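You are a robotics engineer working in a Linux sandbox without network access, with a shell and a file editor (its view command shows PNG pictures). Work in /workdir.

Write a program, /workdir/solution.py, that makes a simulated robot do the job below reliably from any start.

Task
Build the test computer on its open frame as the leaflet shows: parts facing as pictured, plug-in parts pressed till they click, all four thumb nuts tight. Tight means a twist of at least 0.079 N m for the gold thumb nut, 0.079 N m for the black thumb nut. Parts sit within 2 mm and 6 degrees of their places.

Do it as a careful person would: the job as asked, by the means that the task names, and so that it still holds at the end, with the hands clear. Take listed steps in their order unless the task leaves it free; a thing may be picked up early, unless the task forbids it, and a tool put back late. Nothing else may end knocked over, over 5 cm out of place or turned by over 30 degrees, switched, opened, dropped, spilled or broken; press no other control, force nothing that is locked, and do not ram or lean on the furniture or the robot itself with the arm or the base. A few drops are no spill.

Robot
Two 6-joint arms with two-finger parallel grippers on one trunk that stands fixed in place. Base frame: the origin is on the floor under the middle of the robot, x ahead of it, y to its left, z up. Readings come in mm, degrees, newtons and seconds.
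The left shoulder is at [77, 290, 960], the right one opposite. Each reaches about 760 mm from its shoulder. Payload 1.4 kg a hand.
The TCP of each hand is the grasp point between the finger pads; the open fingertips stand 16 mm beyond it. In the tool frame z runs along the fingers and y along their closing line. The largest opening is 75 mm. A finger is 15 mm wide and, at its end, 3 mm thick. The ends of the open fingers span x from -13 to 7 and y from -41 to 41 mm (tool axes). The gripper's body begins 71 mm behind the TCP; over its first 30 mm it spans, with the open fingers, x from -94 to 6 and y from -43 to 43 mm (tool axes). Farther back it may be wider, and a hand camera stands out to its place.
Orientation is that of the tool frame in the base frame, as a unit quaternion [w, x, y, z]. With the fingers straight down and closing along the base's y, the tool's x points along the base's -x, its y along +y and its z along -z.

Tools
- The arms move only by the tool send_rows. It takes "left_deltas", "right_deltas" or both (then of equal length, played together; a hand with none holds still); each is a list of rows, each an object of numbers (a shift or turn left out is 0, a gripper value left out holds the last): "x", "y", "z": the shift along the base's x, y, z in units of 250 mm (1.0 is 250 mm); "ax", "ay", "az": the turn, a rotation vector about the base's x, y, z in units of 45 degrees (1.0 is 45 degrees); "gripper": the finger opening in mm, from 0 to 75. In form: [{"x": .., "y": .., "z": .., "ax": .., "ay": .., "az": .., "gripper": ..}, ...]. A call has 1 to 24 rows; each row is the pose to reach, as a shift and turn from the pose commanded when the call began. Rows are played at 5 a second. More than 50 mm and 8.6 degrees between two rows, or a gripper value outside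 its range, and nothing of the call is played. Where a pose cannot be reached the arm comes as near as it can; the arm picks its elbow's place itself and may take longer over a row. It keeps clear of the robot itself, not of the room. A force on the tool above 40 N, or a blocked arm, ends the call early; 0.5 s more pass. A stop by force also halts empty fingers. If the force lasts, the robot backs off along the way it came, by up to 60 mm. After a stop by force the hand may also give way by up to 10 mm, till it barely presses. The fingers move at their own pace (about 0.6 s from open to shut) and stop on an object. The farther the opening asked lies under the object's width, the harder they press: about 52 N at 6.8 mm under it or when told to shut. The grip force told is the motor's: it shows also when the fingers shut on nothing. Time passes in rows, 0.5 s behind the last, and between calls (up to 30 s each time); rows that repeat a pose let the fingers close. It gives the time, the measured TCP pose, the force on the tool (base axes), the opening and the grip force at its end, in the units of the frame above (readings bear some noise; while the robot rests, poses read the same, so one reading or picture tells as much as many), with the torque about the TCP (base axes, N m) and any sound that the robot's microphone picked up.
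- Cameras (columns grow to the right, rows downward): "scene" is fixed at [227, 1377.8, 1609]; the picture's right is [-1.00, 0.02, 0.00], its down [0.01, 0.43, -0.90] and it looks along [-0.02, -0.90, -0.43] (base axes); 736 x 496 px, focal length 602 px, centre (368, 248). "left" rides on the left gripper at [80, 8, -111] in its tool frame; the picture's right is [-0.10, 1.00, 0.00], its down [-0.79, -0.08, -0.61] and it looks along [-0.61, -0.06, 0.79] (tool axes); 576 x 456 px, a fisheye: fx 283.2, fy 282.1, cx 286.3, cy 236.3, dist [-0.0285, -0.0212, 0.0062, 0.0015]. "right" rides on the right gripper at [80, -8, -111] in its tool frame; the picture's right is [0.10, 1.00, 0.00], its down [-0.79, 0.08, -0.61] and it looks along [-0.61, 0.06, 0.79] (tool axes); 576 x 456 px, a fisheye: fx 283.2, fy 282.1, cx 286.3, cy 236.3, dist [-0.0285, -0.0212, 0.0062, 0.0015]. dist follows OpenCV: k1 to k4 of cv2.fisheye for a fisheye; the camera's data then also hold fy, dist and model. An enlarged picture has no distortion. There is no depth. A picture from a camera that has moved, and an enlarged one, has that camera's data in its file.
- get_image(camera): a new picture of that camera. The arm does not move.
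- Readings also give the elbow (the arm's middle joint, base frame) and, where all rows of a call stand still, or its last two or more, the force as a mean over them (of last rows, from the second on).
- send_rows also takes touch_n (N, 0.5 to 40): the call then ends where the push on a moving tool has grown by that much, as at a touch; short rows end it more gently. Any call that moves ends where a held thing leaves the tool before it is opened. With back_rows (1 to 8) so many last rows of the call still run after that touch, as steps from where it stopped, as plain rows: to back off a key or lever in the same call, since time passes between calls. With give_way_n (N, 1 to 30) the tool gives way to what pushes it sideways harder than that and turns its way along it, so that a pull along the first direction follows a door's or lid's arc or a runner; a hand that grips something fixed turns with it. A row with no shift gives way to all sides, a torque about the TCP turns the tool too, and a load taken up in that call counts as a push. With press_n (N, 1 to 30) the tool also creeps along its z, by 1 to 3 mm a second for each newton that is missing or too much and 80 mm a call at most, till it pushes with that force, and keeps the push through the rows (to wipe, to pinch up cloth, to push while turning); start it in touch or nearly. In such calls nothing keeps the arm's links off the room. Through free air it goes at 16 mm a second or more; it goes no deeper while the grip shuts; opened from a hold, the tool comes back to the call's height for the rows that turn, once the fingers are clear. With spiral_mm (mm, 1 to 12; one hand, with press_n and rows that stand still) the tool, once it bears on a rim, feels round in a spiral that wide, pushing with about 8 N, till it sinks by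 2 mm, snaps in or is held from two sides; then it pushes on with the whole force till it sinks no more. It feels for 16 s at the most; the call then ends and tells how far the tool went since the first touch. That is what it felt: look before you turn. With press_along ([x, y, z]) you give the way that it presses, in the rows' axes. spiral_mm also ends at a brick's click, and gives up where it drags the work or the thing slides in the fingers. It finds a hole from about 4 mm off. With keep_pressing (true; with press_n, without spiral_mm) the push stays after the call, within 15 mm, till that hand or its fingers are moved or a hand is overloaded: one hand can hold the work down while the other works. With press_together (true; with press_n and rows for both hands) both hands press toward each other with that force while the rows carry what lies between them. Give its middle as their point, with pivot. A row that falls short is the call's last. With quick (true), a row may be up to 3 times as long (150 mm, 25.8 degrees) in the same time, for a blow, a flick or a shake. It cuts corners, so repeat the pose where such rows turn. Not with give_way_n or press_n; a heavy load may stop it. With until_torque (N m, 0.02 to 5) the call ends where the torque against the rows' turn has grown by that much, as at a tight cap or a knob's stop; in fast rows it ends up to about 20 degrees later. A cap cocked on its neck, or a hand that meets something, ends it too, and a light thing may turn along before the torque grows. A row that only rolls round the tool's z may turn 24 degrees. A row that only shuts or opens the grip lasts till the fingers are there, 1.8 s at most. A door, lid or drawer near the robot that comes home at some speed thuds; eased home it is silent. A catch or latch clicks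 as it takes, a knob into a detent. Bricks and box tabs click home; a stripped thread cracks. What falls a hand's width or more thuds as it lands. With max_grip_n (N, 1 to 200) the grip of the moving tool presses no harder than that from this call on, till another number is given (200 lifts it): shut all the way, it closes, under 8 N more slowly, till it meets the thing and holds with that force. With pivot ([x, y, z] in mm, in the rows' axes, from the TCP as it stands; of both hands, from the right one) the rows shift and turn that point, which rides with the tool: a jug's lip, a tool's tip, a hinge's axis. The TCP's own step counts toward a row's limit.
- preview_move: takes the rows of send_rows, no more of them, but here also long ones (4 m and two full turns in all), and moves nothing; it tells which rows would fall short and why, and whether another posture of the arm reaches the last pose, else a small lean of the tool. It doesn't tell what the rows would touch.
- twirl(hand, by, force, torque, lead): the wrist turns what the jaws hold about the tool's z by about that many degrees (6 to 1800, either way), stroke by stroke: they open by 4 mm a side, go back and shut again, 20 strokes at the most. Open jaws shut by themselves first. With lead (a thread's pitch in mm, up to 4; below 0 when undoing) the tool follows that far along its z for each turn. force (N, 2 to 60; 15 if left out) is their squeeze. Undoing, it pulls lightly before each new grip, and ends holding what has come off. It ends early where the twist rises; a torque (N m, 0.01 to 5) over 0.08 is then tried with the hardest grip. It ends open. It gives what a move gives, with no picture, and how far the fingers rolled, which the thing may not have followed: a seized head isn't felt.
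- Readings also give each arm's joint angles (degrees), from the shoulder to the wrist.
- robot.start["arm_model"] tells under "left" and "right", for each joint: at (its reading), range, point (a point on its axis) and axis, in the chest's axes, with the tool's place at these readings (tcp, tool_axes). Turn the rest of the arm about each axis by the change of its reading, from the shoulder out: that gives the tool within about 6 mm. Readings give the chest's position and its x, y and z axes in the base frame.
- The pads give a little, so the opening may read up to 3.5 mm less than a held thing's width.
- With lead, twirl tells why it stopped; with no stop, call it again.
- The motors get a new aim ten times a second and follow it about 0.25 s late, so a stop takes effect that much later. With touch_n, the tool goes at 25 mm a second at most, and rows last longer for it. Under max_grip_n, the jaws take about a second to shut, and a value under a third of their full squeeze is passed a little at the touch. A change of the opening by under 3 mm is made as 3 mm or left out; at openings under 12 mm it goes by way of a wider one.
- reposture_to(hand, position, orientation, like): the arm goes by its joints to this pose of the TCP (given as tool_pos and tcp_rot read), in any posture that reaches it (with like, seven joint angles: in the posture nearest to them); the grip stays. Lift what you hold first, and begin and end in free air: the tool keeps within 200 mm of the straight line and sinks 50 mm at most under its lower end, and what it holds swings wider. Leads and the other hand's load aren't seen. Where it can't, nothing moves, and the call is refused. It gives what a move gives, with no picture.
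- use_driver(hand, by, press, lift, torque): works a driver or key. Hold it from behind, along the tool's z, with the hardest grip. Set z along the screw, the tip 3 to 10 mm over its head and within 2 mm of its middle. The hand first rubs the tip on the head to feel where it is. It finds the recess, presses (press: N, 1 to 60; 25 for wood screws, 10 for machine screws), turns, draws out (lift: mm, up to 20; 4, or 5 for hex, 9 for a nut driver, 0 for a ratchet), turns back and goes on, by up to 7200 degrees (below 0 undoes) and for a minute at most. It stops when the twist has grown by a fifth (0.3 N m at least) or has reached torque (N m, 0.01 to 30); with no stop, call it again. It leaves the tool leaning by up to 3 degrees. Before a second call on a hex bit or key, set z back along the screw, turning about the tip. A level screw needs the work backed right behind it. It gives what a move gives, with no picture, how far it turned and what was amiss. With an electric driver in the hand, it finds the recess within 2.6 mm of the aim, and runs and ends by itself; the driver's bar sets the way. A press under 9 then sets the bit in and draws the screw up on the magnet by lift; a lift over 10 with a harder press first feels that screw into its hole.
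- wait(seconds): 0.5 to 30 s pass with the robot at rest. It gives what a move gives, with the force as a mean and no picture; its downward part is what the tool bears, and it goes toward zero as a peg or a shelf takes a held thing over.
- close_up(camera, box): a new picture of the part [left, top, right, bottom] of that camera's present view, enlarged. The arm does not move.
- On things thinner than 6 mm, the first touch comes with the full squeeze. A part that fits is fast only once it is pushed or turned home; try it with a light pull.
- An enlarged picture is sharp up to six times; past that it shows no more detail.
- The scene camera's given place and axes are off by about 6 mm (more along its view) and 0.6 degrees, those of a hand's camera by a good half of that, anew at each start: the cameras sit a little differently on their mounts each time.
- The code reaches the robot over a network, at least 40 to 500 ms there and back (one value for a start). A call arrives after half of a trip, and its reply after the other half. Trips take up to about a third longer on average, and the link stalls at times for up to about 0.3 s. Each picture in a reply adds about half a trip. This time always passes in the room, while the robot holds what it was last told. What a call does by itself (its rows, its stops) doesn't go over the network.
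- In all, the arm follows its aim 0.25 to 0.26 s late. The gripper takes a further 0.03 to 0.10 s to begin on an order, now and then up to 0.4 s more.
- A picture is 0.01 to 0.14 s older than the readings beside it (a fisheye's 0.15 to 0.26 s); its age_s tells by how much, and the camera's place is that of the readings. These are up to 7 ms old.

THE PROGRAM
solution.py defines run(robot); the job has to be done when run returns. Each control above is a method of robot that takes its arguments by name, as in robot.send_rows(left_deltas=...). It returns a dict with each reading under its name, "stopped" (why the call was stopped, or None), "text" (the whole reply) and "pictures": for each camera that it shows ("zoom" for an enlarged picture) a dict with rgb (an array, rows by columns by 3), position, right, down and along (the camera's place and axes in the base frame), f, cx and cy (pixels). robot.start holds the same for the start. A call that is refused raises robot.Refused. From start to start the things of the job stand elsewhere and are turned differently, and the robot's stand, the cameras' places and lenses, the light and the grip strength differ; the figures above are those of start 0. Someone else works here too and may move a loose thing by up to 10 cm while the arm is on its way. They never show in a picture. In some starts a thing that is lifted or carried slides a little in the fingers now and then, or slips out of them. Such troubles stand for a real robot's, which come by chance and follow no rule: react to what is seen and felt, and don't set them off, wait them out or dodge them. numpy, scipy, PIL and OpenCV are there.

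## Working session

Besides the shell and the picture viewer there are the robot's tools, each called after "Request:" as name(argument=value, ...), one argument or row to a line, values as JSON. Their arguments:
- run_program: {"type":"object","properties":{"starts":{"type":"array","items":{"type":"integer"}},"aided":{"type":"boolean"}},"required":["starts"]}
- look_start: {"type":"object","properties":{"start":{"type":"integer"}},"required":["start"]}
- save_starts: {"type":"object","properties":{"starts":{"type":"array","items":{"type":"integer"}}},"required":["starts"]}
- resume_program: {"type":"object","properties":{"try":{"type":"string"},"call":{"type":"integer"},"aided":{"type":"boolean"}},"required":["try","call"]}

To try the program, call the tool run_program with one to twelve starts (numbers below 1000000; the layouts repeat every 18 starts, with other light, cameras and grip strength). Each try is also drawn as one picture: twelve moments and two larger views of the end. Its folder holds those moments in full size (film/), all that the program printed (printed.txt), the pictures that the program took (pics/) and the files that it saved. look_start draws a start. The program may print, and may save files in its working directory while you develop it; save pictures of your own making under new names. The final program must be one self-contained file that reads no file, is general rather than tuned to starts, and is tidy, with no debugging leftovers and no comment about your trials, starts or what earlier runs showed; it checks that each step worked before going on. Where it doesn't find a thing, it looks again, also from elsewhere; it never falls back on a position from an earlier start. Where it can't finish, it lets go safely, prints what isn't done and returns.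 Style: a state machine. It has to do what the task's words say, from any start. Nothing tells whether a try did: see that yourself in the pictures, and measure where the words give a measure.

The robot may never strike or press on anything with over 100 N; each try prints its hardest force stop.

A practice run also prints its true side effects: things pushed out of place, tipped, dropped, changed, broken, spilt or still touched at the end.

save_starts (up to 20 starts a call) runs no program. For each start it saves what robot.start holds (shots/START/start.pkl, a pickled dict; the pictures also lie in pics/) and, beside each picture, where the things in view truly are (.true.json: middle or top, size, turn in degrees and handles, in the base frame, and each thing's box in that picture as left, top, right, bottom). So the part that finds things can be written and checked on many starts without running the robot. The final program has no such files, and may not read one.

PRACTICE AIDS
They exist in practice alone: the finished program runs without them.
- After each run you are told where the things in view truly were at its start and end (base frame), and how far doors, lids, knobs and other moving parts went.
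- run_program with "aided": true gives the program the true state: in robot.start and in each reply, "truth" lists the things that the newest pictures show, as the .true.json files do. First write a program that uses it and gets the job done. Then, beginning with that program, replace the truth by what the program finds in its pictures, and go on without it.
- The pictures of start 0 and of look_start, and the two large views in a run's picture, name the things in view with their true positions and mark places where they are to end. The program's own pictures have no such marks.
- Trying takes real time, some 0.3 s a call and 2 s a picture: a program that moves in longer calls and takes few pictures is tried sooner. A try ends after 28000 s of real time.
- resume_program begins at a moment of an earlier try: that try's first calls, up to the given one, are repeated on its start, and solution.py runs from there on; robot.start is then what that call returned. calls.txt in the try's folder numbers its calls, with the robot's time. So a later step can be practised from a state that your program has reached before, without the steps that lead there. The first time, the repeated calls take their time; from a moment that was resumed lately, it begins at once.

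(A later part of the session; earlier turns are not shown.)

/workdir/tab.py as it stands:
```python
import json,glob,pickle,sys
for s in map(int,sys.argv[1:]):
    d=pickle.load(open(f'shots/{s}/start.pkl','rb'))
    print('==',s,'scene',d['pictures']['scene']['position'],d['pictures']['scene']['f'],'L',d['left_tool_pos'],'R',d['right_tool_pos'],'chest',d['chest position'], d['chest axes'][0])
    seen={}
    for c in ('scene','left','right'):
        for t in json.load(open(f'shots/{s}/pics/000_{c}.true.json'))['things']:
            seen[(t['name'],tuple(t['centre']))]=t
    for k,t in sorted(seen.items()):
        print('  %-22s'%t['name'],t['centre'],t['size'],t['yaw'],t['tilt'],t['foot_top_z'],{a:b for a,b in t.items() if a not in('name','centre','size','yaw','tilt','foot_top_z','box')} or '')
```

```bash
cd /workdir; python3 tab.py 9 10 11 12 13 14 15 16 17
```

```text
== 9 scene [ -699.  -2464.2  1491.1] 535.5 L [287.0, 422.6, 956.7] R [278.8, -183.8, 1022.8] chest [0.0, -0.1, 960.2] [1.0, -0.0002, 0.0]
  bare mainboard         [613.0, 293.0, 776.0] [170.0, 170.0, 32.0] -90.0 0 [760.0, 792.0] 
  black thumb nut        [402.0, -146.0, 747.0] [14.0, 14.0, 15.0] 163.0 0 [740.0, 755.0] 
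  black thumb nut        [565.0, 429.0, 747.0] [14.0, 14.0, 15.0] 11.0 0 [740.0, 755.0] 
  chipset heat sink      [431.0, -5.0, 749.0] [20.0, 20.0, 18.0] -138.0 0 [740.0, 758.0] 
  contact frame          [477.0, 257.0, 759.0] [102.0, 54.0, 7.0] -90.0 0 [756.0, 763.0] 
  cooler fan             [712.0, -278.0, 756.0] [80.0, 25.0, 80.0] -9.0 89 [740.0, 772.0] 
  desktop processor      [465.0, 355.0, 758.0] [40.0, 40.0, 5.0] -90.0 0 [756.0, 761.0] 
  gold thumb nut         [408.0, -77.0, 747.0] [14.0, 14.0, 15.0] -28.0 0 [740.0, 755.0] 
  gold thumb nut         [412.0, 437.0, 747.0] [14.0, 14.0, 15.0] -103.0 0 [740.0, 755.0] 
  open test frame        [605.0, 68.0, 756.0] [238.0, 198.0, 33.0] -170.0 0 [740.0, 773.0] 
  plug-in power module   [470.0, -327.0, 763.0] [9.0, 50.0, 38.0] -90.0 0 [744.0, 782.0] 
  purple memory module   [449.0, -210.0, 760.0] [133.0, 7.0, 33.0] -90.0 3 [744.0, 777.0] 
  purple memory module   [490.0, -210.0, 760.0] [133.0, 7.0, 33.0] -90.0 3 [744.0, 777.0] 
  slim graphics card     [615.0, -330.0, 783.0] [19.0, 144.0, 78.0] -90.0 0 [744.0, 822.0] 
  start button module    [423.0, 52.0, 748.0] [16.0, 16.0, 21.0] 74.0 90 [740.0, 756.0] 
  tower cooler           [705.0, -130.0, 770.0] [87.0, 68.0, 106.0] 50.0 121 [713.0, 826.0] 
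== 10 scene [ 340.2  978.9 1367.9] 451.6 L [249.0, 108.6, 1021.3] R [310.5, -115.0, 958.9] chest [-0.1, -0.1, 960.0] [1.0, -0.0002, 0.0]
  bare mainboard         [515.0, 395.0, 776.0] [170.0, 170.0, 32.0] -90.0 0 [760.0, 792.0] 
  black thumb nut        [321.0, 263.0, 747.0] [14.0, 14.0, 15.0] -99.0 0 [740.0, 755.0] 
  black thumb nut        [362.0, 23.0, 747.0] [14.0, 14.0, 15.0] 85.0 0 [740.0, 755.0] 
  chipset heat sink      [312.0, 23.0, 749.0] [20.0, 20.0, 18.0] -159.0 0 [740.0, 758.0] 
  contact frame          [365.0, 360.0, 759.0] [102.0, 54.0, 7.0] -90.0 0 [756.0, 763.0] 
  cooler fan             [507.0, -39.0, 784.0] [80.0, 25.0, 80.0] -54.0 0 [744.0, 824.0] 
  desktop processor      [365.0, 455.0, 758.0] [40.0, 40.0, 5.0] -90.0 0 [756.0, 761.0] 
  gold thumb nut         [364.0, 230.0, 747.0] [14.0, 14.0, 15.0] -158.0 0 [740.0, 755.0] 
  gold thumb nut         [434.0, 0.0, 747.0] [14.0, 14.0, 15.0] -12.0 0 [740.0, 755.0] 
  open test frame        [507.0, 146.0, 756.0] [238.0, 198.0, 33.0] -88.0 0 [740.0, 773.0] 
  plug-in power module   [370.0, -227.0, 763.0] [9.0, 50.0, 38.0] -90.0 0 [744.0, 782.0] 
  purple memory module   [349.0, -110.0, 760.0] [133.0, 7.0, 33.0] -90.0 3 [744.0, 777.0] 
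  purple memory module   [390.0, -110.0, 760.0] [133.0, 7.0, 33.0] -90.0 3 [744.0, 777.0] 
  slim graphics card     [515.0, -230.0, 783.0] [19.0, 144.0, 78.0] -90.0 0 [744.0, 822.0] 
  start button module    [341.0, 128.0, 748.0] [16.0, 16.0, 21.0] -52.0 90 [740.0, 756.0] 
  tower cooler           [577.0, -315.0, 767.0] [87.0, 68.0, 106.0] 15.0 118 [712.0, 822.0] 
== 11 scene [-189.2 1649.3 1808. ] 681.4 L [305.4, 381.1, 954.2] R [275.6, -281.7, 958.1] chest [-0.1, -0.0, 959.9] [1.0, 0.0, 0.0]
  bare mainboard         [515.0, 245.0, 776.0] [170.0, 170.0, 32.0] -90.0 0 [760.0, 792.0] 
  black thumb nut        [311.0, -330.0, 747.0] [14.0, 14.0, 15.0] -87.0 0 [740.0, 755.0] 
  black thumb nut        [340.0, 386.0, 747.0] [14.0, 14.0, 15.0] 62.0 0 [740.0, 755.0] 
  chipset heat sink      [648.0, -132.0, 749.0] [20.0, 20.0, 18.0] 26.0 0 [740.0, 758.0] 
  contact frame          [365.0, 210.0, 759.0] [102.0, 54.0, 7.0] -90.0 0 [756.0, 763.0] 
  cooler fan             [452.0, -230.0, 784.0] [80.0, 25.0, 80.0] -90.0 0 [744.0, 824.0] 
  desktop processor      [365.0, 305.0, 758.0] [40.0, 40.0, 5.0] -90.0 0 [756.0, 761.0] 
  gold thumb nut         [314.0, -58.0, 747.0] [14.0, 14.0, 15.0] 26.0 0 [740.0, 755.0] 
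  gold thumb nut         [357.0, -50.0, 747.0] [14.0, 14.0, 15.0] 14.0 0 [740.0, 755.0] 
  open test frame        [505.0, -27.0, 756.0] [238.0, 198.0, 33.0] -89.0 0 [740.0, 773.0] 
  plug-in power module   [370.0, -376.0, 763.0] [9.0, 50.0, 38.0] -90.0 0 [744.0, 782.0] 
  purple memory module   [349.0, -260.0, 760.0] [133.0, 7.0, 33.0] -90.0 3 [744.0, 777.0] 
  purple memory module   [390.0, -260.0, 760.0] [133.0, 7.0, 33.0] -90.0 3 [744.0, 777.0] 
  slim graphics card     [515.0, -380.0, 783.0] [19.0, 144.0, 78.0] -90.0 0 [744.0, 822.0] 
  start button module    [308.0, -140.0, 748.0] [16.0, 16.0, 21.0] 5.0 90 [740.0, 756.0] 
  tower cooler           [616.0, -308.0, 768.0] [87.0, 68.0, 106.0] -111.0 115 [715.0, 821.0] 
== 12 scene [-383.6 1802.5 1498.9] 666.5 L [279.5, 438.7, 1010.9] R [336.5, -204.9, 959.0] chest [0.1, 0.1, 960.0] [1.0, -0.0002, 0.0]
  bare mainboard         [565.0, 345.0, 776.0] [170.0, 170.0, 32.0] -90.0 0 [760.0, 792.0] 
  black thumb nut        [367.0, 230.0, 747.0] [14.0, 14.0, 15.0] -70.0 0 [740.0, 755.0] 
  black thumb nut        [387.0, 116.0, 747.0] [14.0, 14.0, 15.0] -112.0 0 [740.0, 755.0] 
  chipset heat sink      [361.0, 167.0, 749.0] [20.0, 20.0, 18.0] -43.0 0 [740.0, 758.0] 
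  contact frame          [415.0, 310.0, 759.0] [102.0, 54.0, 7.0] -90.0 0 [756.0, 763.0] 
  cooler fan             [502.0, -130.0, 784.0] [80.0, 25.0, 80.0] -90.0 0 [744.0, 824.0] 
  desktop processor      [416.0, 406.0, 758.0] [40.0, 40.0, 5.0] -86.0 0 [756.0, 761.0] 
  gold thumb nut         [382.0, 57.0, 747.0] [14.0, 14.0, 15.0] 50.0 0 [740.0, 755.0] 
  gold thumb nut         [414.0, 161.0, 747.0] [14.0, 14.0, 15.0] 8.0 0 [740.0, 755.0] 
  open test frame        [541.0, 100.0, 756.0] [238.0, 198.0, 33.0] -91.0 0 [740.0, 773.0] 
  plug-in power module   [420.0, -277.0, 763.0] [9.0, 50.0, 38.0] -90.0 0 [744.0, 782.0] 
  purple memory module   [399.0, -160.0, 760.0] [133.0, 7.0, 33.0] -90.0 3 [744.0, 777.0] 
  purple memory module   [440.0, -160.0, 760.0] [133.0, 7.0, 33.0] -90.0 3 [744.0, 777.0] 
  slim graphics card     [565.0, -279.0, 783.0] [19.0, 144.0, 78.0] -90.0 0 [744.0, 822.0] 
  start button module    [550.0, -56.0, 748.0] [16.0, 16.0, 21.0] -180.0 90 [740.0, 756.0] 
  tower cooler           [680.0, -223.0, 770.0] [87.0, 68.0, 106.0] 21.0 121 [713.0, 826.0] 
== 13 scene [-207.6 1859.3 1471.7] 681.4 L [322.0, 84.7, 961.6] R [276.4, -186.9, 1016.6] chest [-0.1, -0.2, 960.1] [1.0, -0.0002, 0.0]
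  bare mainboard         [565.0, 345.0, 776.0] [170.0, 170.0, 32.0] -90.0 0 [760.0, 792.0] 
  black thumb nut        [413.0, 149.0, 747.0] [14.0, 14.0, 15.0] 13.0 0 [740.0, 755.0] 
  black thumb nut        [460.0, 121.0, 747.0] [14.0, 14.0, 15.0] 77.0 0 [740.0, 755.0] 
  chipset heat sink      [449.0, 9.0, 749.0] [20.0, 20.0, 18.0] 67.0 0 [740.0, 758.0] 
  contact frame          [415.0, 310.0, 759.0] [102.0, 54.0, 7.0] -90.0 0 [756.0, 763.0] 
  cooler fan             [453.0, -386.0, 752.0] [80.0, 25.0, 80.0] -135.0 90 [740.0, 765.0] 
  desktop processor      [415.0, 405.0, 758.0] [40.0, 40.0, 5.0] -90.0 0 [756.0, 761.0] 
  gold thumb nut         [367.0, 67.0, 747.0] [14.0, 14.0, 15.0] -4.0 0 [740.0, 755.0] 
  gold thumb nut         [413.0, 491.0, 747.0] [14.0, 14.0, 15.0] -126.0 0 [740.0, 755.0] 
  open test frame        [605.0, 79.0, 756.0] [238.0, 198.0, 33.0] -88.0 0 [740.0, 773.0] 
  plug-in power module   [420.0, -277.0, 763.0] [9.0, 50.0, 38.0] -90.0 0 [744.0, 782.0] 
  purple memory module   [399.0, -160.0, 760.0] [133.0, 7.0, 33.0] -90.0 3 [744.0, 777.0] 
  purple memory module   [440.0, -160.0, 760.0] [133.0, 7.0, 33.0] -90.0 3 [744.0, 777.0] 
  slim graphics card     [565.0, -280.0, 783.0] [19.0, 144.0, 78.0] -90.0 0 [744.0, 822.0] 
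  start button module    [344.0, -304.0, 748.0] [16.0, 16.0, 21.0] 76.0 90 [740.0, 756.0] 
  tower cooler           [696.0, -299.0, 767.0] [87.0, 68.0, 106.0] 178.0 118 [712.0, 822.0] 
== 14 scene [ 109.4 1469.8 1356.4] 615.0 L [349.5, 177.8, 959.3] R [275.8, -442.4, 982.1] chest [-0.2, 0.1, 960.1] [1.0, -0.0002, 0.0]
  bare mainboard         [565.0, 445.0, 776.0] [170.0, 170.0, 32.0] -90.0 0 [760.0, 792.0] 
  black thumb nut        [356.0, 302.0, 747.0] [14.0, 14.0, 15.0] -62.0 0 [740.0, 755.0] 
  black thumb nut        [368.0, 234.0, 747.0] [14.0, 14.0, 15.0] 177.0 0 [740.0, 755.0] 
  chipset heat sink      [420.0, 208.0, 749.0] [20.0, 20.0, 18.0] -167.0 0 [740.0, 758.0] 
  contact frame          [434.0, 413.0, 758.0] [102.0, 54.0, 7.0] -90.0 22 [744.0, 771.0] 
  cooler fan             [572.0, -60.0, 784.0] [80.0, 25.0, 80.0] -102.0 0 [744.0, 824.0] 
  desktop processor      [415.0, 505.0, 758.0] [40.0, 40.0, 5.0] -90.0 0 [756.0, 761.0] 
  gold thumb nut         [429.0, 165.0, 747.0] [14.0, 14.0, 15.0] 103.0 0 [740.0, 755.0] 
  gold thumb nut         [429.0, 293.0, 747.0] [14.0, 14.0, 15.0] -28.0 0 [740.0, 755.0] 
  open test frame        [569.0, 193.0, 756.0] [238.0, 198.0, 33.0] -82.0 0 [740.0, 773.0] 
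  plug-in power module   [420.0, -177.0, 763.0] [9.0, 50.0, 38.0] -90.0 0 [744.0, 782.0] 
  purple memory module   [399.0, -60.0, 760.0] [133.0, 7.0, 33.0] -90.0 3 [744.0, 777.0] 
  purple memory module   [440.0, -60.0, 760.0] [133.0, 7.0, 33.0] -90.0 3 [744.0, 777.0] 
  slim graphics card     [565.0, -180.0, 783.0] [19.0, 144.0, 78.0] -90.0 0 [744.0, 822.0] 
  start button module    [358.0, 185.0, 748.0] [16.0, 16.0, 21.0] 137.0 90 [740.0, 756.0] 
  tower cooler           [659.0, -8.0, 771.0] [87.0, 68.0, 106.0] -82.0 105 [724.0, 818.0] 
== 15 scene [ -486.8 -2537.2  1594.4] 475.7 L [293.2, 415.6, 958.7] R [323.5, -222.8, 994.2] chest [-0.0, 0.1, 960.0] [1.0, -0.0002, 0.0]
  bare mainboard         [565.0, 295.0, 776.0] [170.0, 170.0, 32.0] -90.0 0 [760.0, 792.0] 
  black thumb nut        [410.0, 138.0, 747.0] [14.0, 14.0, 15.0] 46.0 0 [740.0, 755.0] 
  black thumb nut        [555.0, -111.0, 747.0] [14.0, 14.0, 15.0] -166.0 0 [740.0, 755.0] 
  chipset heat sink      [406.0, 24.0, 749.0] [20.0, 20.0, 18.0] 64.0 0 [740.0, 758.0] 
  contact frame          [415.0, 260.0, 759.0] [102.0, 54.0, 7.0] -90.0 0 [756.0, 763.0] 
  cooler fan             [791.0, -180.0, 752.0] [80.0, 25.0, 80.0] -145.0 90 [740.0, 765.0] 
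  desktop processor      [415.0, 355.0, 758.0] [40.0, 40.0, 5.0] -90.0 0 [756.0, 761.0] 
  gold thumb nut         [350.0, 191.0, 747.0] [14.0, 14.0, 15.0] 159.0 0 [740.0, 755.0] 
  gold thumb nut         [390.0, 88.0, 747.0] [14.0, 14.0, 15.0] 122.0 0 [740.0, 755.0] 
  open test frame        [565.0, 42.0, 756.0] [238.0, 198.0, 33.0] -83.0 0 [740.0, 773.0] 
  plug-in power module   [420.0, -327.0, 763.0] [9.0, 50.0, 38.0] -90.0 0 [744.0, 782.0] 
  purple memory module   [399.0, -210.0, 760.0] [133.0, 7.0, 33.0] -90.0 3 [744.0, 777.0] 
  purple memory module   [440.0, -210.0, 760.0] [133.0, 7.0, 33.0] -90.0 3 [744.0, 777.0] 
  slim graphics card     [565.0, -330.0, 783.0] [19.0, 144.0, 78.0] -90.0 0 [744.0, 822.0] 
  start button module    [680.0, -193.0, 748.0] [16.0, 16.0, 21.0] 33.0 90 [740.0, 756.0] 
  tower cooler           [599.0, -180.0, 797.0] [87.0, 68.0, 106.0] -90.0 0 [744.0, 850.0] 
== 16 scene [-101.5 1771.6 1770.6] 680.1 L [306.7, 127.8, 959.5] R [336.6, -205.7, 959.9] chest [0.0, 0.3, 960.0] [1.0, -0.0002, 0.0]
  bare mainboard         [615.0, 345.0, 776.0] [170.0, 170.0, 32.0] -90.0 0 [760.0, 792.0] 
  black thumb nut        [435.0, 49.0, 747.0] [14.0, 14.0, 15.0] 5.0 0 [740.0, 755.0] 
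  black thumb nut        [436.0, -32.0, 747.0] [14.0, 14.0, 15.0] -83.0 0 [740.0, 755.0] 
  chipset heat sink      [473.0, 75.0, 749.0] [20.0, 20.0, 18.0] -76.0 0 [740.0, 758.0] 
  contact frame          [469.0, 314.0, 759.0] [102.0, 54.0, 7.0] -92.0 0 [756.0, 763.0] 
  cooler fan             [552.0, -130.0, 784.0] [80.0, 25.0, 80.0] -90.0 0 [744.0, 824.0] 
  desktop processor      [470.0, 405.0, 758.0] [40.0, 40.0, 5.0] -79.0 0 [756.0, 761.0] 
  gold thumb nut         [402.0, 403.0, 747.0] [14.0, 14.0, 15.0] 125.0 0 [740.0, 755.0] 
  gold thumb nut         [419.0, 83.0, 747.0] [14.0, 14.0, 15.0] -63.0 0 [740.0, 755.0] 
  open test frame        [627.0, 91.0, 756.0] [238.0, 198.0, 33.0] 85.0 0 [740.0, 773.0] 
  plug-in power module   [470.0, -277.0, 763.0] [9.0, 50.0, 38.0] -90.0 0 [744.0, 782.0] 
  purple memory module   [449.0, -160.0, 760.0] [133.0, 7.0, 33.0] -90.0 3 [744.0, 777.0] 
  purple memory module   [490.0, -160.0, 760.0] [133.0, 7.0, 33.0] -90.0 3 [744.0, 777.0] 
  slim graphics card     [615.0, -280.0, 783.0] [19.0, 144.0, 78.0] -90.0 0 [744.0, 822.0] 
  start button module    [421.0, 215.0, 748.0] [16.0, 16.0, 21.0] -110.0 90 [740.0, 756.0] 
  tower cooler           [649.0, -130.0, 797.0] [87.0, 68.0, 106.0] -90.0 0 [744.0, 850.0] 
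== 17 scene [  252.5 -2502.1  1683.5] 402.7 L [264.5, 63.0, 1010.7] R [319.2, -231.9, 980.7] chest [0.1, 0.1, 960.1] [1.0, -0.0002, 0.0]
  bare mainboard         [565.0, 295.0, 776.0] [170.0, 170.0, 32.0] -90.0 0 [760.0, 792.0] 
  black thumb nut        [342.0, 243.0, 747.0] [14.0, 14.0, 15.0] -69.0 0 [740.0, 755.0] 
  black thumb nut        [678.0, -26.0, 747.0] [14.0, 14.0, 15.0] 149.0 0 [740.0, 755.0] 
  chipset heat sink      [399.0, 105.0, 749.0] [20.0, 20.0, 18.0] 159.0 0 [740.0, 758.0] 
  contact frame          [415.0, 260.0, 759.0] [102.0, 54.0, 7.0] -90.0 0 [756.0, 763.0] 
  cooler fan             [356.0, -21.0, 752.0] [80.0, 25.0, 80.0] 92.0 90 [740.0, 765.0] 
  desktop processor      [417.0, 352.0, 758.0] [40.0, 40.0, 5.0] -85.0 0 [756.0, 761.0] 
  gold thumb nut         [352.0, -96.0, 747.0] [14.0, 14.0, 15.0] -46.0 0 [740.0, 755.0] 
  gold thumb nut         [408.0, 56.0, 747.0] [14.0, 14.0, 15.0] -60.0 0 [740.0, 755.0] 
  open test frame        [545.0, 35.0, 756.0] [238.0, 198.0, 33.0] -90.0 0 [740.0, 773.0] 
  plug-in power module   [420.0, -327.0, 763.0] [9.0, 50.0, 38.0] -90.0 0 [744.0, 782.0] 
  purple memory module   [399.0, -210.0, 760.0] [133.0, 7.0, 33.0] -90.0 3 [744.0, 777.0] 
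  purple memory module   [440.0, -210.0, 760.0] [133.0, 7.0, 33.0] -90.0 3 [744.0, 777.0] 
  slim graphics card     [565.0, -330.0, 783.0] [19.0, 144.0, 78.0] -90.0 0 [744.0, 822.0] 
  start button module    [399.0, 159.0, 748.0] [16.0, 16.0, 21.0] 117.0 90 [740.0, 756.0] 
  tower cooler           [594.0, -145.0, 774.0] [87.0, 68.0, 106.0] 24.0 109 [725.0, 824.0] 
```

```bash
cd /workdir; cat > solution.py <<'E'
import numpy as np
from PIL import Image
def run(robot):
    for i,b in enumerate([[0,220,180,440],[0,225,110,335],[70,250,180,360],[0,320,120,440],[130,380,300,480],[180,310,320,400],[150,250,320,330]]):
        r=robot.close_up(camera="scene",box=b)
        p=r['pictures']['zoom']
        print({k:(v if k!='rgb' else v.shape) for k,v in p.items()})
        print(r['text'])
E
```

```text
(no output)
```

Request:
run_program(
  starts=[0],
)

```text
start 0: the program ran to its end; ended at 1 s after 7 calls; force stops 0; side effects: none; picture: runs/003_start0/film.png
truly, at the start (base frame, mm): open test frame middle [518.0, 145.0, 756.0], turned -87.0 degrees; bare mainboard middle [565.0, 395.0, 776.0], turned -90.0 degrees; desktop processor middle [410.0, 455.0, 758.0], turned -95.0 degrees; contact frame middle [436.0, 363.0, 757.0], turned -90.0 degrees; gold thumb nut middle [363.0, 226.0, 747.0], turned -22.0 degrees; black thumb nut middle [397.0, -7.0, 747.0], turned 172.0 degrees; purple memory module middle [399.0, -110.0, 760.0], turned -90.0 degrees; gold thumb nut middle [361.0, -50.0, 747.0], turned 178.0 degrees; black thumb nut middle [647.0, 142.0, 747.0], turned -165.0 degrees; purple memory module middle [440.0, -110.0, 760.0], turned -90.0 degrees; chipset heat sink middle [366.0, 99.0, 749.0], turned 111.0 degrees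; start button module middle [358.0, 32.0, 748.0], turned 87.0 degrees; plug-in power module middle [420.0, -227.0, 763.0], turned -90.0 degrees; tower cooler middle [720.0, -120.0, 767.0], turned 80.0 degrees; cooler fan middle [432.0, -299.0, 755.0], turned -7.0 degrees; slim graphics card middle [565.0, -230.0, 783.0], turned -90.0 degrees
truly, at the end (base frame, mm): open test frame middle [518.0, 145.0, 756.0], turned -87.0 degrees; bare mainboard middle [565.0, 395.0, 776.0], turned -90.0 degrees; desktop processor middle [410.0, 455.0, 758.0], turned -95.0 degrees; contact frame middle [436.0, 363.0, 757.0], turned -90.0 degrees; gold thumb nut middle [363.0, 226.0, 747.0], turned -22.0 degrees; black thumb nut middle [397.0, -7.0, 747.0], turned 172.0 degrees; purple memory module middle [399.0, -110.0, 760.0], turned -90.0 degrees; gold thumb nut middle [361.0, -50.0, 747.0], turned 178.0 degrees; black thumb nut middle [647.0, 142.0, 747.0], turned -165.0 degrees; purple memory module middle [440.0, -110.0, 760.0], turned -90.0 degrees; chipset heat sink middle [366.0, 99.0, 749.0], turned 111.0 degrees; start button module middle [358.0, 32.0, 748.0], turned 87.0 degrees; plug-in power module middle [420.0, -227.0, 763.0], turned -90.0 degrees; tower cooler middle [720.0, -120.0, 767.0], turned 80.0 degrees; cooler fan middle [432.0, -299.0, 755.0], turned -7.0 degrees; slim graphics card middle [565.0, -230.0, 783.0], turned -90.0 degrees
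{'position': array([ 227. , 1377.8, 1609. ]), 'right': array([-0.9998,  0.02  ,  0.    ]), 'down': array([ 0.0085,  0.4257, -0.9048]), 'along': array([-0.0181, -0.9046, -0.4258]), 'f': 1357.7, 'cx': 829.7, 'cy': 63.1, 'age_s': 0.107, 'rgb': (496, 736, 3)}
2.25 times; it has an f, cx and cy of its own
{'position': array([ 227. , 1377.8, 1609. ]), 'right': array([-0.9998,  0.02  ,  0.    ]), 'down': array([ 0.0085,  0.4257, -0.9048]), 'along': array([-0.0181, -0.9046, -0.4258]), 'f': 2715.4, 'cx': 1659.3, 'cy': 103.7, 'age_s': 0.08, 'rgb': (496, 736, 3)}
4.51 times; it has an f, cx and cy of its own
{'position': array([ 227. , 1377.8, 1609. ]), 'right': array([-0.9998,  0.02  ,  0.    ]), 'down': array([ 0.0085,  0.4257, -0.9048]), 'along': array([-0.0181, -0.9046, -0.4258]), 'f': 2715.4, 'cx': 1463.7, 'cy': -9.0, 'age_s': 0.096, 'rgb': (496, 736, 3)}
4.51 times; it has an f, cx and cy of its own
{'position': array([ 227. , 1377.8, 1609. ]), 'right': array([-0.9998,  0.02  ,  0.    ]), 'down': array([ 0.0085,  0.4257, -0.9048]), 'along': array([-0.0181, -0.9046, -0.4258]), 'f': 2489.1, 'cx': 1521.1, 'cy': -297.6, 'age_s': 0.103, 'rgb': (496, 736, 3)}
4.13 times; it has an f, cx and cy of its own
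{'position': array([ 227. , 1377.8, 1609. ]), 'right': array([-0.9998,  0.02  ,  0.    ]), 'down': array([ 0.0085,  0.4257, -0.9048]), 'along': array([-0.0181, -0.9046, -0.4258]), 'f': 2607.2, 'cx': 1030.4, 'cy': -540.0, 'age_s': 0.086, 'rgb': (496, 736, 3)}
4.33 times; it has an f, cx and cy of its own
{'position': array([ 227. , 1377.8, 1609. ]), 'right': array([-0.9998,  0.02  ,  0.    ]), 'down': array([ 0.0085,  0.4257, -0.9048]), 'along': array([-0.0181, -0.9046, -0.4258]), 'f': 3165.9, 'cx': 988.3, 'cy': -314.5, 'age_s': 0.103, 'rgb': (496, 736, 3)}
5.26 times; it has an f, cx and cy of its own
{'position': array([ 227. , 1377.8, 1609. ]), 'right': array([-0.9998,  0.02  ,  0.    ]), 'down': array([ 0.0085,  0.4257, -0.9048]), 'along': array([-0.0181, -0.9046, -0.4258]), 'f': 2607.2, 'cx': 943.8, 'cy': 66.2, 'age_s': 0.086, 'rgb': (496, 736, 3)}
4.33 times; it has an f, cx and cy of its own
```

```bash
cd /workdir; ls -R runs/003_start0; cat runs/003_start0/calls.txt
```

```text
runs/003_start0:
calls.txt
film
film.png
pics
printed.txt
solution.py

runs/003_start0/film:
00_0s.png
01_0s.png
02_0s.png
03_0s.png
04_0s.png
05_0s.png
06_1s.png
07_1s.png
08_1s.png
09_1s.png
10_1s.png
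11_1s.png

runs/003_start0/pics:
000_left.json
000_left.png
000_right.json
000_right.png
000_scene.json
000_scene.png
001_zoom.json
001_zoom.png
002_zoom.json
002_zoom.png
003_zoom.json
003_zoom.png
004_zoom.json
004_zoom.png
005_zoom.json
005_zoom.png
006_zoom.json
006_zoom.png
007_zoom.json
007_zoom.png
1 0.1 s close_up
2 0.2 s close_up
3 0.4 s close_up
4 0.5 s close_up
5 0.7 s close_up
6 0.8 s close_up
7 1.0 s close_up
```

View /workdir/runs/003_start0/film.png

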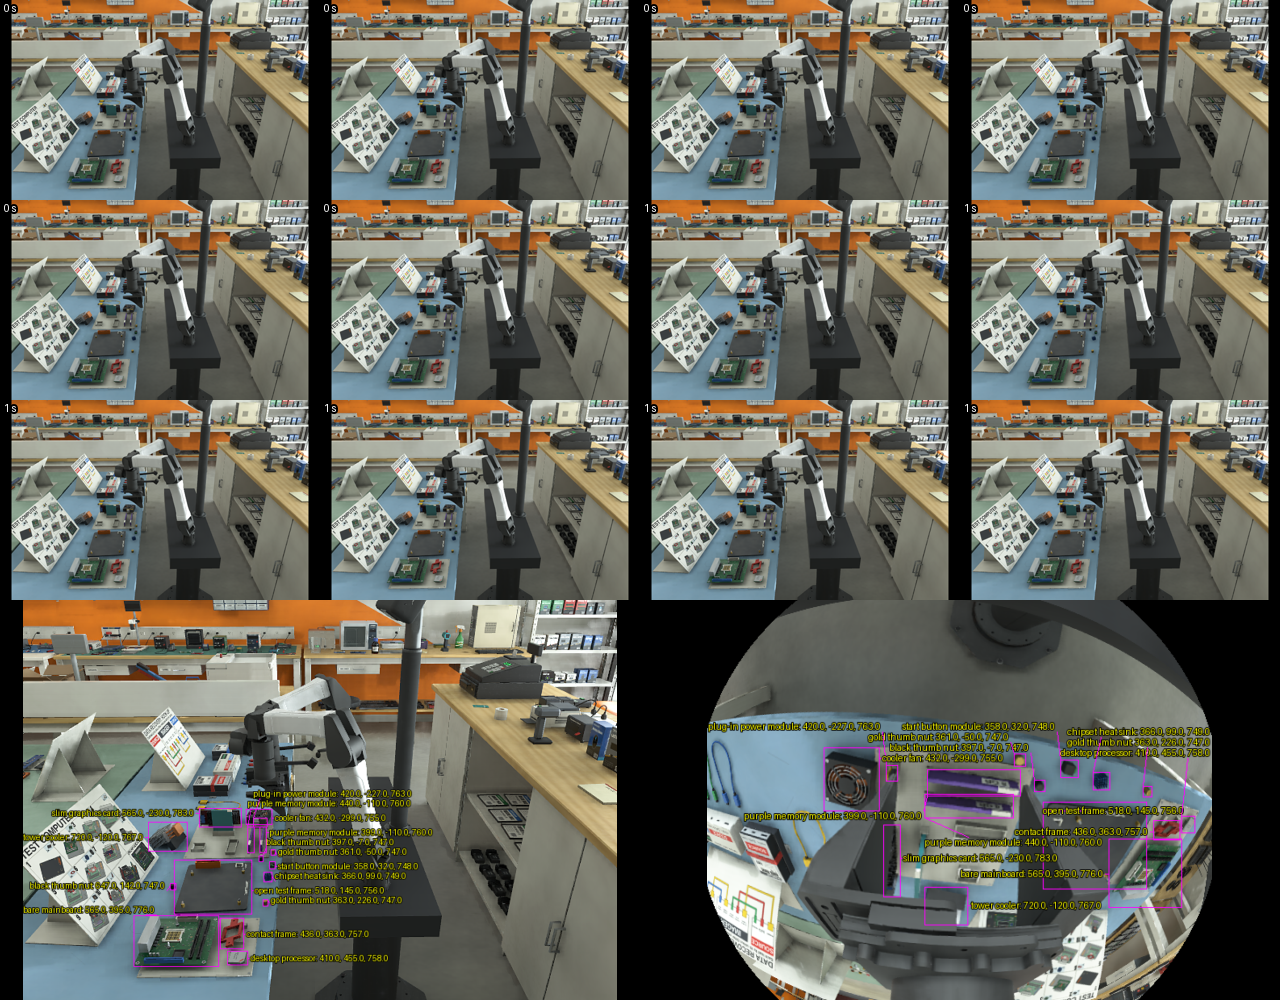

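View /workdir/runs/003_start0/pics/001_zoom.png

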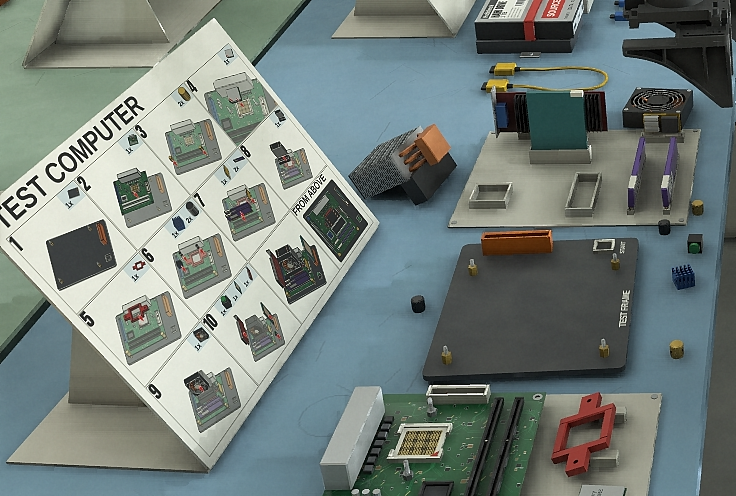

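View /workdir/runs/003_start0/pics/005_zoom.png

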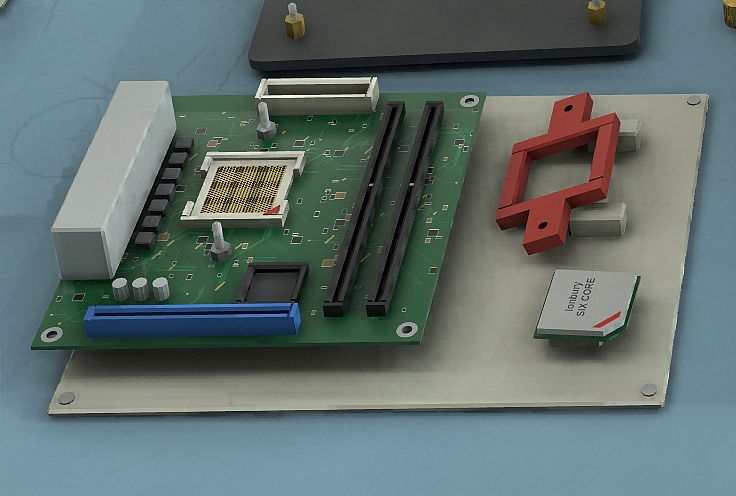

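View /workdir/runs/003_start0/pics/006_zoom.png

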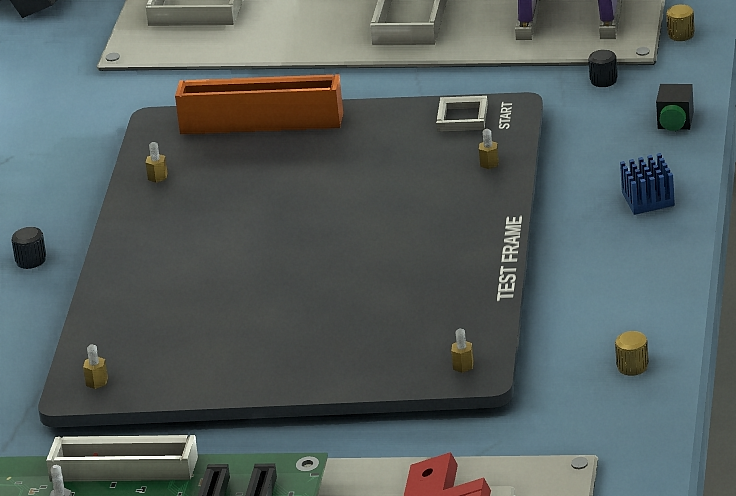

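View /workdir/runs/003_start0/pics/007_zoom.png

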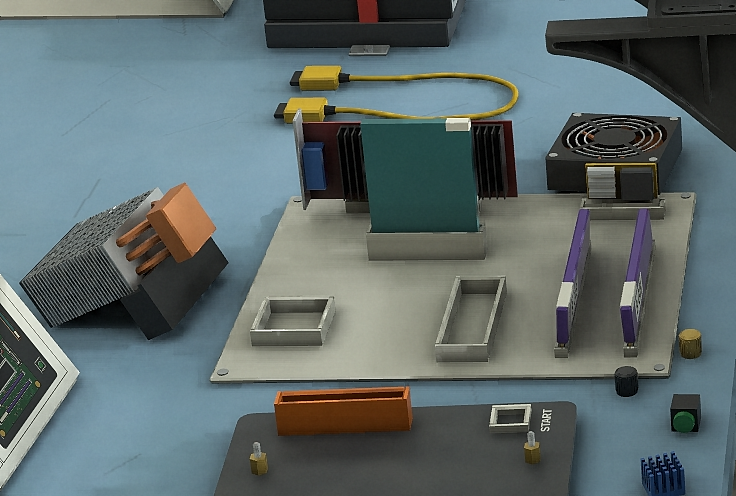

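```bash
cd /workdir; python3 -c "
import numpy as np
P=np.array([227.0, 1377.8, 1609.0]);r=np.array([-0.9998, 0.02, 0.0]);d=np.array([0.0085, 0.4257, -0.9048]);a=np.array([-0.0181, -0.9046, -0.4258])
for u,v in [(92,428),(168,320),(310,440),(305,280)]:
    w=a+r*(u-368)/602.2+d*(v-248)/602.2
    print(P+w*(742-P[2])/w[2])
"
mkdir -p dev; cat > dev/base0.py <<'E'
import numpy as np, pickle, time
from scipy.spatial.transform import Rotation as Rot
def q2R(q): return Rot.from_quat([q[1],q[2],q[3],q[0]]).as_matrix()
def R2q(R):
    q=Rot.from_matrix(R).as_quat(); return [q[3],q[0],q[1],q[2]]
DOWN=np.diag([-1.,1,-1])
def Rz(a): return Rot.from_euler('z',a,degrees=True).as_matrix()
def Ry(a): return Rot.from_euler('y',a,degrees=True).as_matrix()
def Rx(a): return Rot.from_euler('x',a,degrees=True).as_matrix()
class Arm:
    def __init__(s,robot,side):
        s.robot=robot; s.side=side; s.r=robot.start
        s.p=np.array(s.r[side+'_tool_pos']); s.R=q2R(s.r[side+'_tcp_rot'])
    def move(s,p,R=None,grip=None,step=40,astep=7,hold=0,**kw):
        p=np.array(p,float); R=s.R if R is None else R
        while True:
            d=p-s.p; w=Rot.from_matrix(R@s.R.T).as_rotvec(degrees=True)
            n=int(max(1,np.ceil(np.linalg.norm(d)/step),np.ceil(np.linalg.norm(w)/astep)))
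            m=min(n,24-hold); rows=[]
            for i in list(range(1,m+1))+[m]*hold:
                f=i/n; row=dict(zip(('x','y','z','ax','ay','az'),map(float,list(d*f/250)+list(w*f/45))))
                if grip is not None: row['gripper']=grip
                rows.append(row)
            s.r=s.robot.send_rows(**{s.side+'_deltas':rows},**kw)
            s.p=s.p+d*m/n; s.R=Rot.from_rotvec(w*m/n,degrees=True).as_matrix()@s.R
            if m==n or s.r['stopped']: return s.r
E
cat dev/base0.py > solution.py; cat >> solution.py <<'E'
def run(robot):
    L=Arm(robot,'left')
    t=time.time()
    r=L.move([520,200,1060],Ry(-20)@DOWN)
    print(time.time()-t); print(r['text']); print(r.keys(), r['pictures'].keys())
    print(L.p,R2q(L.R))
    r=robot.get_image(camera='left'); print(r['text'], r.keys())
    r=L.move([620,220,1020],Ry(-20)@Rz(0)@DOWN)
    print(r['text'])
    r=robot.get_image(camera='left')
    print(robot.preview_move(left_deltas=[{'x':0.8}])['text'])
    print([a for a in dir(robot) if not a.startswith('_')])
E
```

```text
[778.23089278 398.38598625 742.        ]
[738.3962345  -19.10620892 742.        ]
[325.20268729 442.19325886 742.        ]
[ 386.07663242 -239.67755878  742.        ]
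```

Request:
run_program(
  starts=[0],
  aided=true,
)

```text
start 0: the program ran to its end; ended at 3 s after 5 calls; force stops 0; side effects: none; picture: runs/004_start0/film.png
truly, at the start (base frame, mm): open test frame middle [518.0, 145.0, 756.0], turned -87.0 degrees; bare mainboard middle [565.0, 395.0, 776.0], turned -90.0 degrees; desktop processor middle [410.0, 455.0, 758.0], turned -95.0 degrees; contact frame middle [436.0, 363.0, 757.0], turned -90.0 degrees; gold thumb nut middle [363.0, 226.0, 747.0], turned -22.0 degrees; black thumb nut middle [397.0, -7.0, 747.0], turned 172.0 degrees; purple memory module middle [399.0, -110.0, 760.0], turned -90.0 degrees; gold thumb nut middle [361.0, -50.0, 747.0], turned 178.0 degrees; black thumb nut middle [647.0, 142.0, 747.0], turned -165.0 degrees; purple memory module middle [440.0, -110.0, 760.0], turned -90.0 degrees; chipset heat sink middle [366.0, 99.0, 749.0], turned 111.0 degrees; start button module middle [358.0, 32.0, 748.0], turned 87.0 degrees; plug-in power module middle [420.0, -227.0, 763.0], turned -90.0 degrees; tower cooler middle [720.0, -120.0, 767.0], turned 80.0 degrees; cooler fan middle [432.0, -299.0, 755.0], turned -7.0 degrees; slim graphics card middle [565.0, -230.0, 783.0], turned -90.0 degrees
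truly, at the end (base frame, mm): open test frame middle [518.0, 145.0, 756.0], turned -87.0 degrees; bare mainboard middle [565.0, 395.0, 776.0], turned -90.0 degrees; desktop processor middle [410.0, 455.0, 758.0], turned -95.0 degrees; contact frame middle [436.0, 363.0, 757.0], turned -90.0 degrees; gold thumb nut middle [363.0, 226.0, 747.0], turned -22.0 degrees; black thumb nut middle [397.0, -7.0, 747.0], turned 172.0 degrees; purple memory module middle [399.0, -110.0, 760.0], turned -90.0 degrees; gold thumb nut middle [361.0, -50.0, 747.0], turned 178.0 degrees; black thumb nut middle [647.0, 142.0, 747.0], turned -165.0 degrees; purple memory module middle [440.0, -110.0, 760.0], turned -90.0 degrees; chipset heat sink middle [366.0, 99.0, 749.0], turned 111.0 degrees; start button module middle [358.0, 32.0, 748.0], turned 87.0 degrees; plug-in power module middle [420.0, -227.0, 763.0], turned -90.0 degrees; tower cooler middle [720.0, -120.0, 767.0], turned 80.0 degrees; cooler fan middle [432.0, -299.0, 755.0], turned -7.0 degrees; slim graphics card middle [565.0, -230.0, 783.0], turned -90.0 degrees
2, 85.6, 93.6, 16.5]
left_elbow: [218.8, 250.9, 1179.0]
left hand out of reach, approached as far as the arm can: row 5 (row 5: joint 4 at its end (1 is at the shoulder); short by 30.0 mm and 2.0 degrees)
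right_tool_pos: [306.7, -132.0, 959.7]
right_tcp_rot: [0.003, 0.001, 1.0, 0.007]
right_ft_force: [-0.7, -0.6, -0.9]
right_moment: [-0.03, 0.01, 0.0]
right_gripper_width: 75.0
right_gripper_force: 0.1
right_joint angles: [29.8, 13.3, 0.0, 94.2, 71.7, 89.5, 29.8]
right_elbow: [130.0, -260.1, 1217.2]
left joints allow a turn about the tool's z of: [140.0, -100.0]
chest position: [0.0, -0.0, 960.0]
chest axes: [[1.0, 0.0, 0.0], [0.0, 1.0, 0.0], [0.0, 0.0, 1.0]]
dict_keys(['stopped', 'text', 't', 'left_tool_pos', 'left_tcp_rot', 'left_ft_force', 'left_moment', 'left_gripper_width', 'left_gripper_force', 'left_joint angles', 'left_elbow', 'left hand out of reach, approached as far as the arm can', 'right_tool_pos', 'right_tcp_rot', 'right_ft_force', 'right_moment', 'right_gripper_width', 'right_gripper_force', 'right_joint angles', 'right_elbow', "left joints allow a turn about the tool's z of", 'chest position', 'chest axes', 'truth', 'pictures']) dict_keys([])
[ 520.  200. 1060.] [np.float64(0.17364817766693033), np.float64(5.255624673117321e-19), np.float64(0.9848077530122081), np.float64(-5.173304842736178e-19)]
taken dict_keys(['stopped', 'text', 'taken', 'truth', 'pictures'])
t: 2.6
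left_tool_pos: [473.9, 176.7, 1039.9]
left_tcp_rot: [0.149, 0.001, 0.989, -0.01]
left_ft_force: [-0.9, 0.2, -0.4]
left_moment: [-0.04, -0.06, -0.02]
left_gripper_width: 75.0
left_gripper_force: 0.1
left_joint angles: [16.4, 36.2, 0.0, 41.7, 85.3, 93.6, 15.8]
left_elbow: [228.9, 250.2, 1172.9]
left hand out of reach, approached as far as the arm can: row 1 (row 1: joint 4 at its end (1 is at the shoulder); short by 23.0 mm and 0.0 degrees)
right_tool_pos: [306.7, -132.1, 959.7]
right_tcp_rot: [0.003, 0.001, 1.0, 0.007]
right_ft_force: [-0.9, 0.3, 0.4]
right_moment: [0.01, 0.03, 0.0]
right_gripper_width: 75.0
right_gripper_force: 0.1
right_joint angles: [29.8, 13.3, 0.0, 94.2, 71.7, 89.5, 29.8]
right_elbow: [130.0, -260.1, 1217.2]
left joints allow a turn about the tool's z of: [140.0, -100.0]
chest position: [0.0, -0.0, 960.0]
chest axes: [[1.0, 0.0, 0.0], [0.0, 1.0, 0.0], [0.0, 0.0, 1.0]]
left hand would fall short: row 1 (row 1: joint 4 at its end (1 is at the shoulder); short by 198.0 mm and 0.0 degrees; no clear posture reaches the last pose from here)
['Refused', 'start']
```

```bash
cd /workdir; ls runs/004_start0/pics; cat > dev/kin.py <<'E'
import numpy as np, pickle
from scipy.spatial.transform import Rotation as Rot
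from scipy.optimize import least_squares
class Kin:
    def __init__(s,m,chest=(0,0,960)):
        s.idx=[0,1,3,4,5,6]
        s.at=np.array(m['at'])[s.idx]; s.rng=np.array(m['range'])[s.idx]
        s.pt=np.array(m['point'])[s.idx]+chest; s.ax=np.array(m['axis'])[s.idx]
        s.ax/=np.linalg.norm(s.ax,axis=1)[:,None]
        s.tcp=np.array(m['tcp'])+chest; s.R=np.array(m['tool_axes']).T
    def fk(s,q,pts=False):
        R=np.eye(3);t=np.zeros(3);P=[]
        for i in range(6):
            P.append(R@s.pt[i]+t)
            Ri=Rot.from_rotvec(s.ax[i]*np.radians(q[i]-s.at[i])).as_matrix()
            t=t+R@(s.pt[i]-Ri@s.pt[i]); R=R@Ri
        if pts: return np.array(P)
        return R@s.tcp+t,R@s.R
    def ik(s,p,R,q0=None):
        def f(q):
            a,B=s.fk(q); return np.r_[a-p,Rot.from_matrix(B@R.T).as_rotvec()*200]
        q0=s.at if q0 is None else q0
        r=least_squares(f,np.clip(q0,s.rng[:,0]+1,s.rng[:,1]-1),bounds=(s.rng[:,0],s.rng[:,1]))
        return r.x,np.linalg.norm(r.fun)
if __name__=='__main__':
    d=pickle.load(open('shots/0/start.pkl','rb'))
    k=Kin(d['arm_model']['left'])
    print(k.fk([16.4, 36.2,41.7, 85.3, 93.6, 15.8]))
    P=k.fk([0,0,90,0,90,0],True); print(P.round(1),k.fk([0,0,90,0,90,0]))
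    D=np.diag([-1.,1,-1])
    for z in (750,800,850,900,950,1000,1050):
        o=[]
        for x in range(200,900,50):
            q,e=k.ik(np.array([x,300,z]),D); o.append('%d:%s'%(x,'ok' if e<1 else '%d'%e))
        print(z,*o)
    for x in (300,400,500,600,700): print(x,k.ik(np.array([x,300,780]),D)[0].round())
E
python3 dev/kin.py
```

```text
000_left.json
000_left.png
000_right.json
000_right.png
000_scene.json
000_scene.png
002_left.json
002_left.png
004_left.json
004_left.png
(array([ 473.90725425,  176.52349259, 1040.26342406]), array([[-0.95570035,  0.00434268,  0.29432097],
       [-0.00199484,  0.99973989, -0.02123598],
       [-0.29433902, -0.02088329, -0.95543524]]))
[[  60.   300.   919.1]
 [  79.9  300.   960. ]
 [  80.   300.  1224. ]
 [ 325.   300.  1283.9]
 [ 399.   300.  1323.5]
 [ 434.3  300.  1283.9]] (array([ 565.30747722,  299.92163864, 1239.88083342]), array([[-1.37564857e-04,  9.95937083e-05,  9.99966137e-01],
       [-5.24174926e-05,  9.99967403e-01, -9.92800731e-05],
       [-1.00000129e+00, -5.45694142e-05, -1.19134841e-04]]))
750 200:ok 250:ok 300:ok 350:ok 400:ok 450:ok 500:ok 550:ok 600:31 650:62 700:94 750:126 800:159 850:192
800 200:ok 250:ok 300:ok 350:ok 400:ok 450:ok 500:ok 550:2 600:34 650:66 700:97 750:129 800:161 850:194
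850 200:ok 250:ok 300:ok 350:ok 400:ok 450:ok 500:ok 550:9 600:41 650:72 700:103 750:134 800:165 850:198
900 200:ok 250:ok 300:ok 350:ok 400:ok 450:ok 500:ok 550:20 600:50 650:81 700:111 750:141 800:172 850:204
950 200:ok 250:ok 300:ok 350:ok 400:ok 450:ok 500:10 550:34 600:63 650:92 700:122 750:151 800:181 850:212
1000 200:ok 250:ok 300:ok 350:ok 400:ok 450:11 500:30 550:52 600:78 650:106 700:135 750:163 800:193 850:222
1050 200:21 250:12 300:10 350:14 400:23 450:36 500:52 550:72 600:96 650:123 700:150 750:178 800:206 850:235
300 [ -0.  21. 131.  29.  90.  -0.]
400 [ -0.  37. 103.  40.  90.  -0.]
500 [-0. 58. 64. 58. 90. -0.]
600 [-0. 83. 14. 76. 90. -0.]
700 [-0. 84. 14. 61. 90. -0.]
```

View /workdir/runs/004_start0/pics/002_left.png

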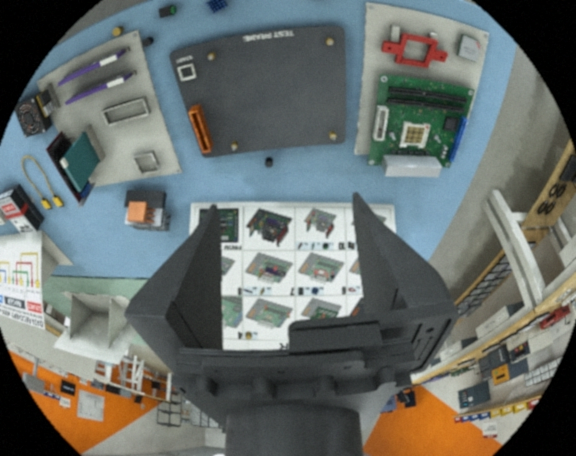

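```bash
cd /workdir; cat dev/base0.py > solution.py; cat >> solution.py <<'E'
from PIL import Image
def run(robot):
    L=Arm(robot,'left')
    r=L.move([450,160,1020],Ry(-40)@DOWN)
    r=L.move([680,190,1090],Ry(-90)@DOWN)
    r=L.move([760,190,1090],Ry(-90)@DOWN)
    print(r['left_tool_pos'],r['stopped'])
    r=robot.get_image(camera='left')
E
python3 - <<'E'
import sys; sys.path.insert(0,'/workdir/dev')
from kin import *; from base0 import *
d=pickle.load(open('/workdir/shots/0/start.pkl','rb'))
k=Kin(d['arm_model']['left'])
for p,a in (([450,160,1020],-40),([680,190,1090],-90),([760,190,1090],-90),([700,190,1050],-70)):
    print(k.ik(np.array(p),Ry(a)@DOWN))
E
```

```text
(array([ 23.83335343,   6.38507479,  94.62649087,  41.47385901,
       105.05908685,  18.69489803]), np.float64(4.5213348678757106e-13))
(array([ 1.36223848e+01,  2.88020691e+01,  8.80720428e+01, -2.68814979e+01,
        1.03628082e+02, -3.33411710e-03]), np.float64(6.251287746680263e-13))
(array([ 1.16401528e+01,  4.88145430e+01,  5.48790664e+01, -1.37009865e+01,
        1.01645850e+02, -3.29378701e-03]), np.float64(2.634874707738733e-13))
(array([ 12.43060153,  39.93385671,  61.1532075 ,   9.34657966,
       101.67559266,   4.30913864]), np.float64(5.735795653952907e-13))
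```

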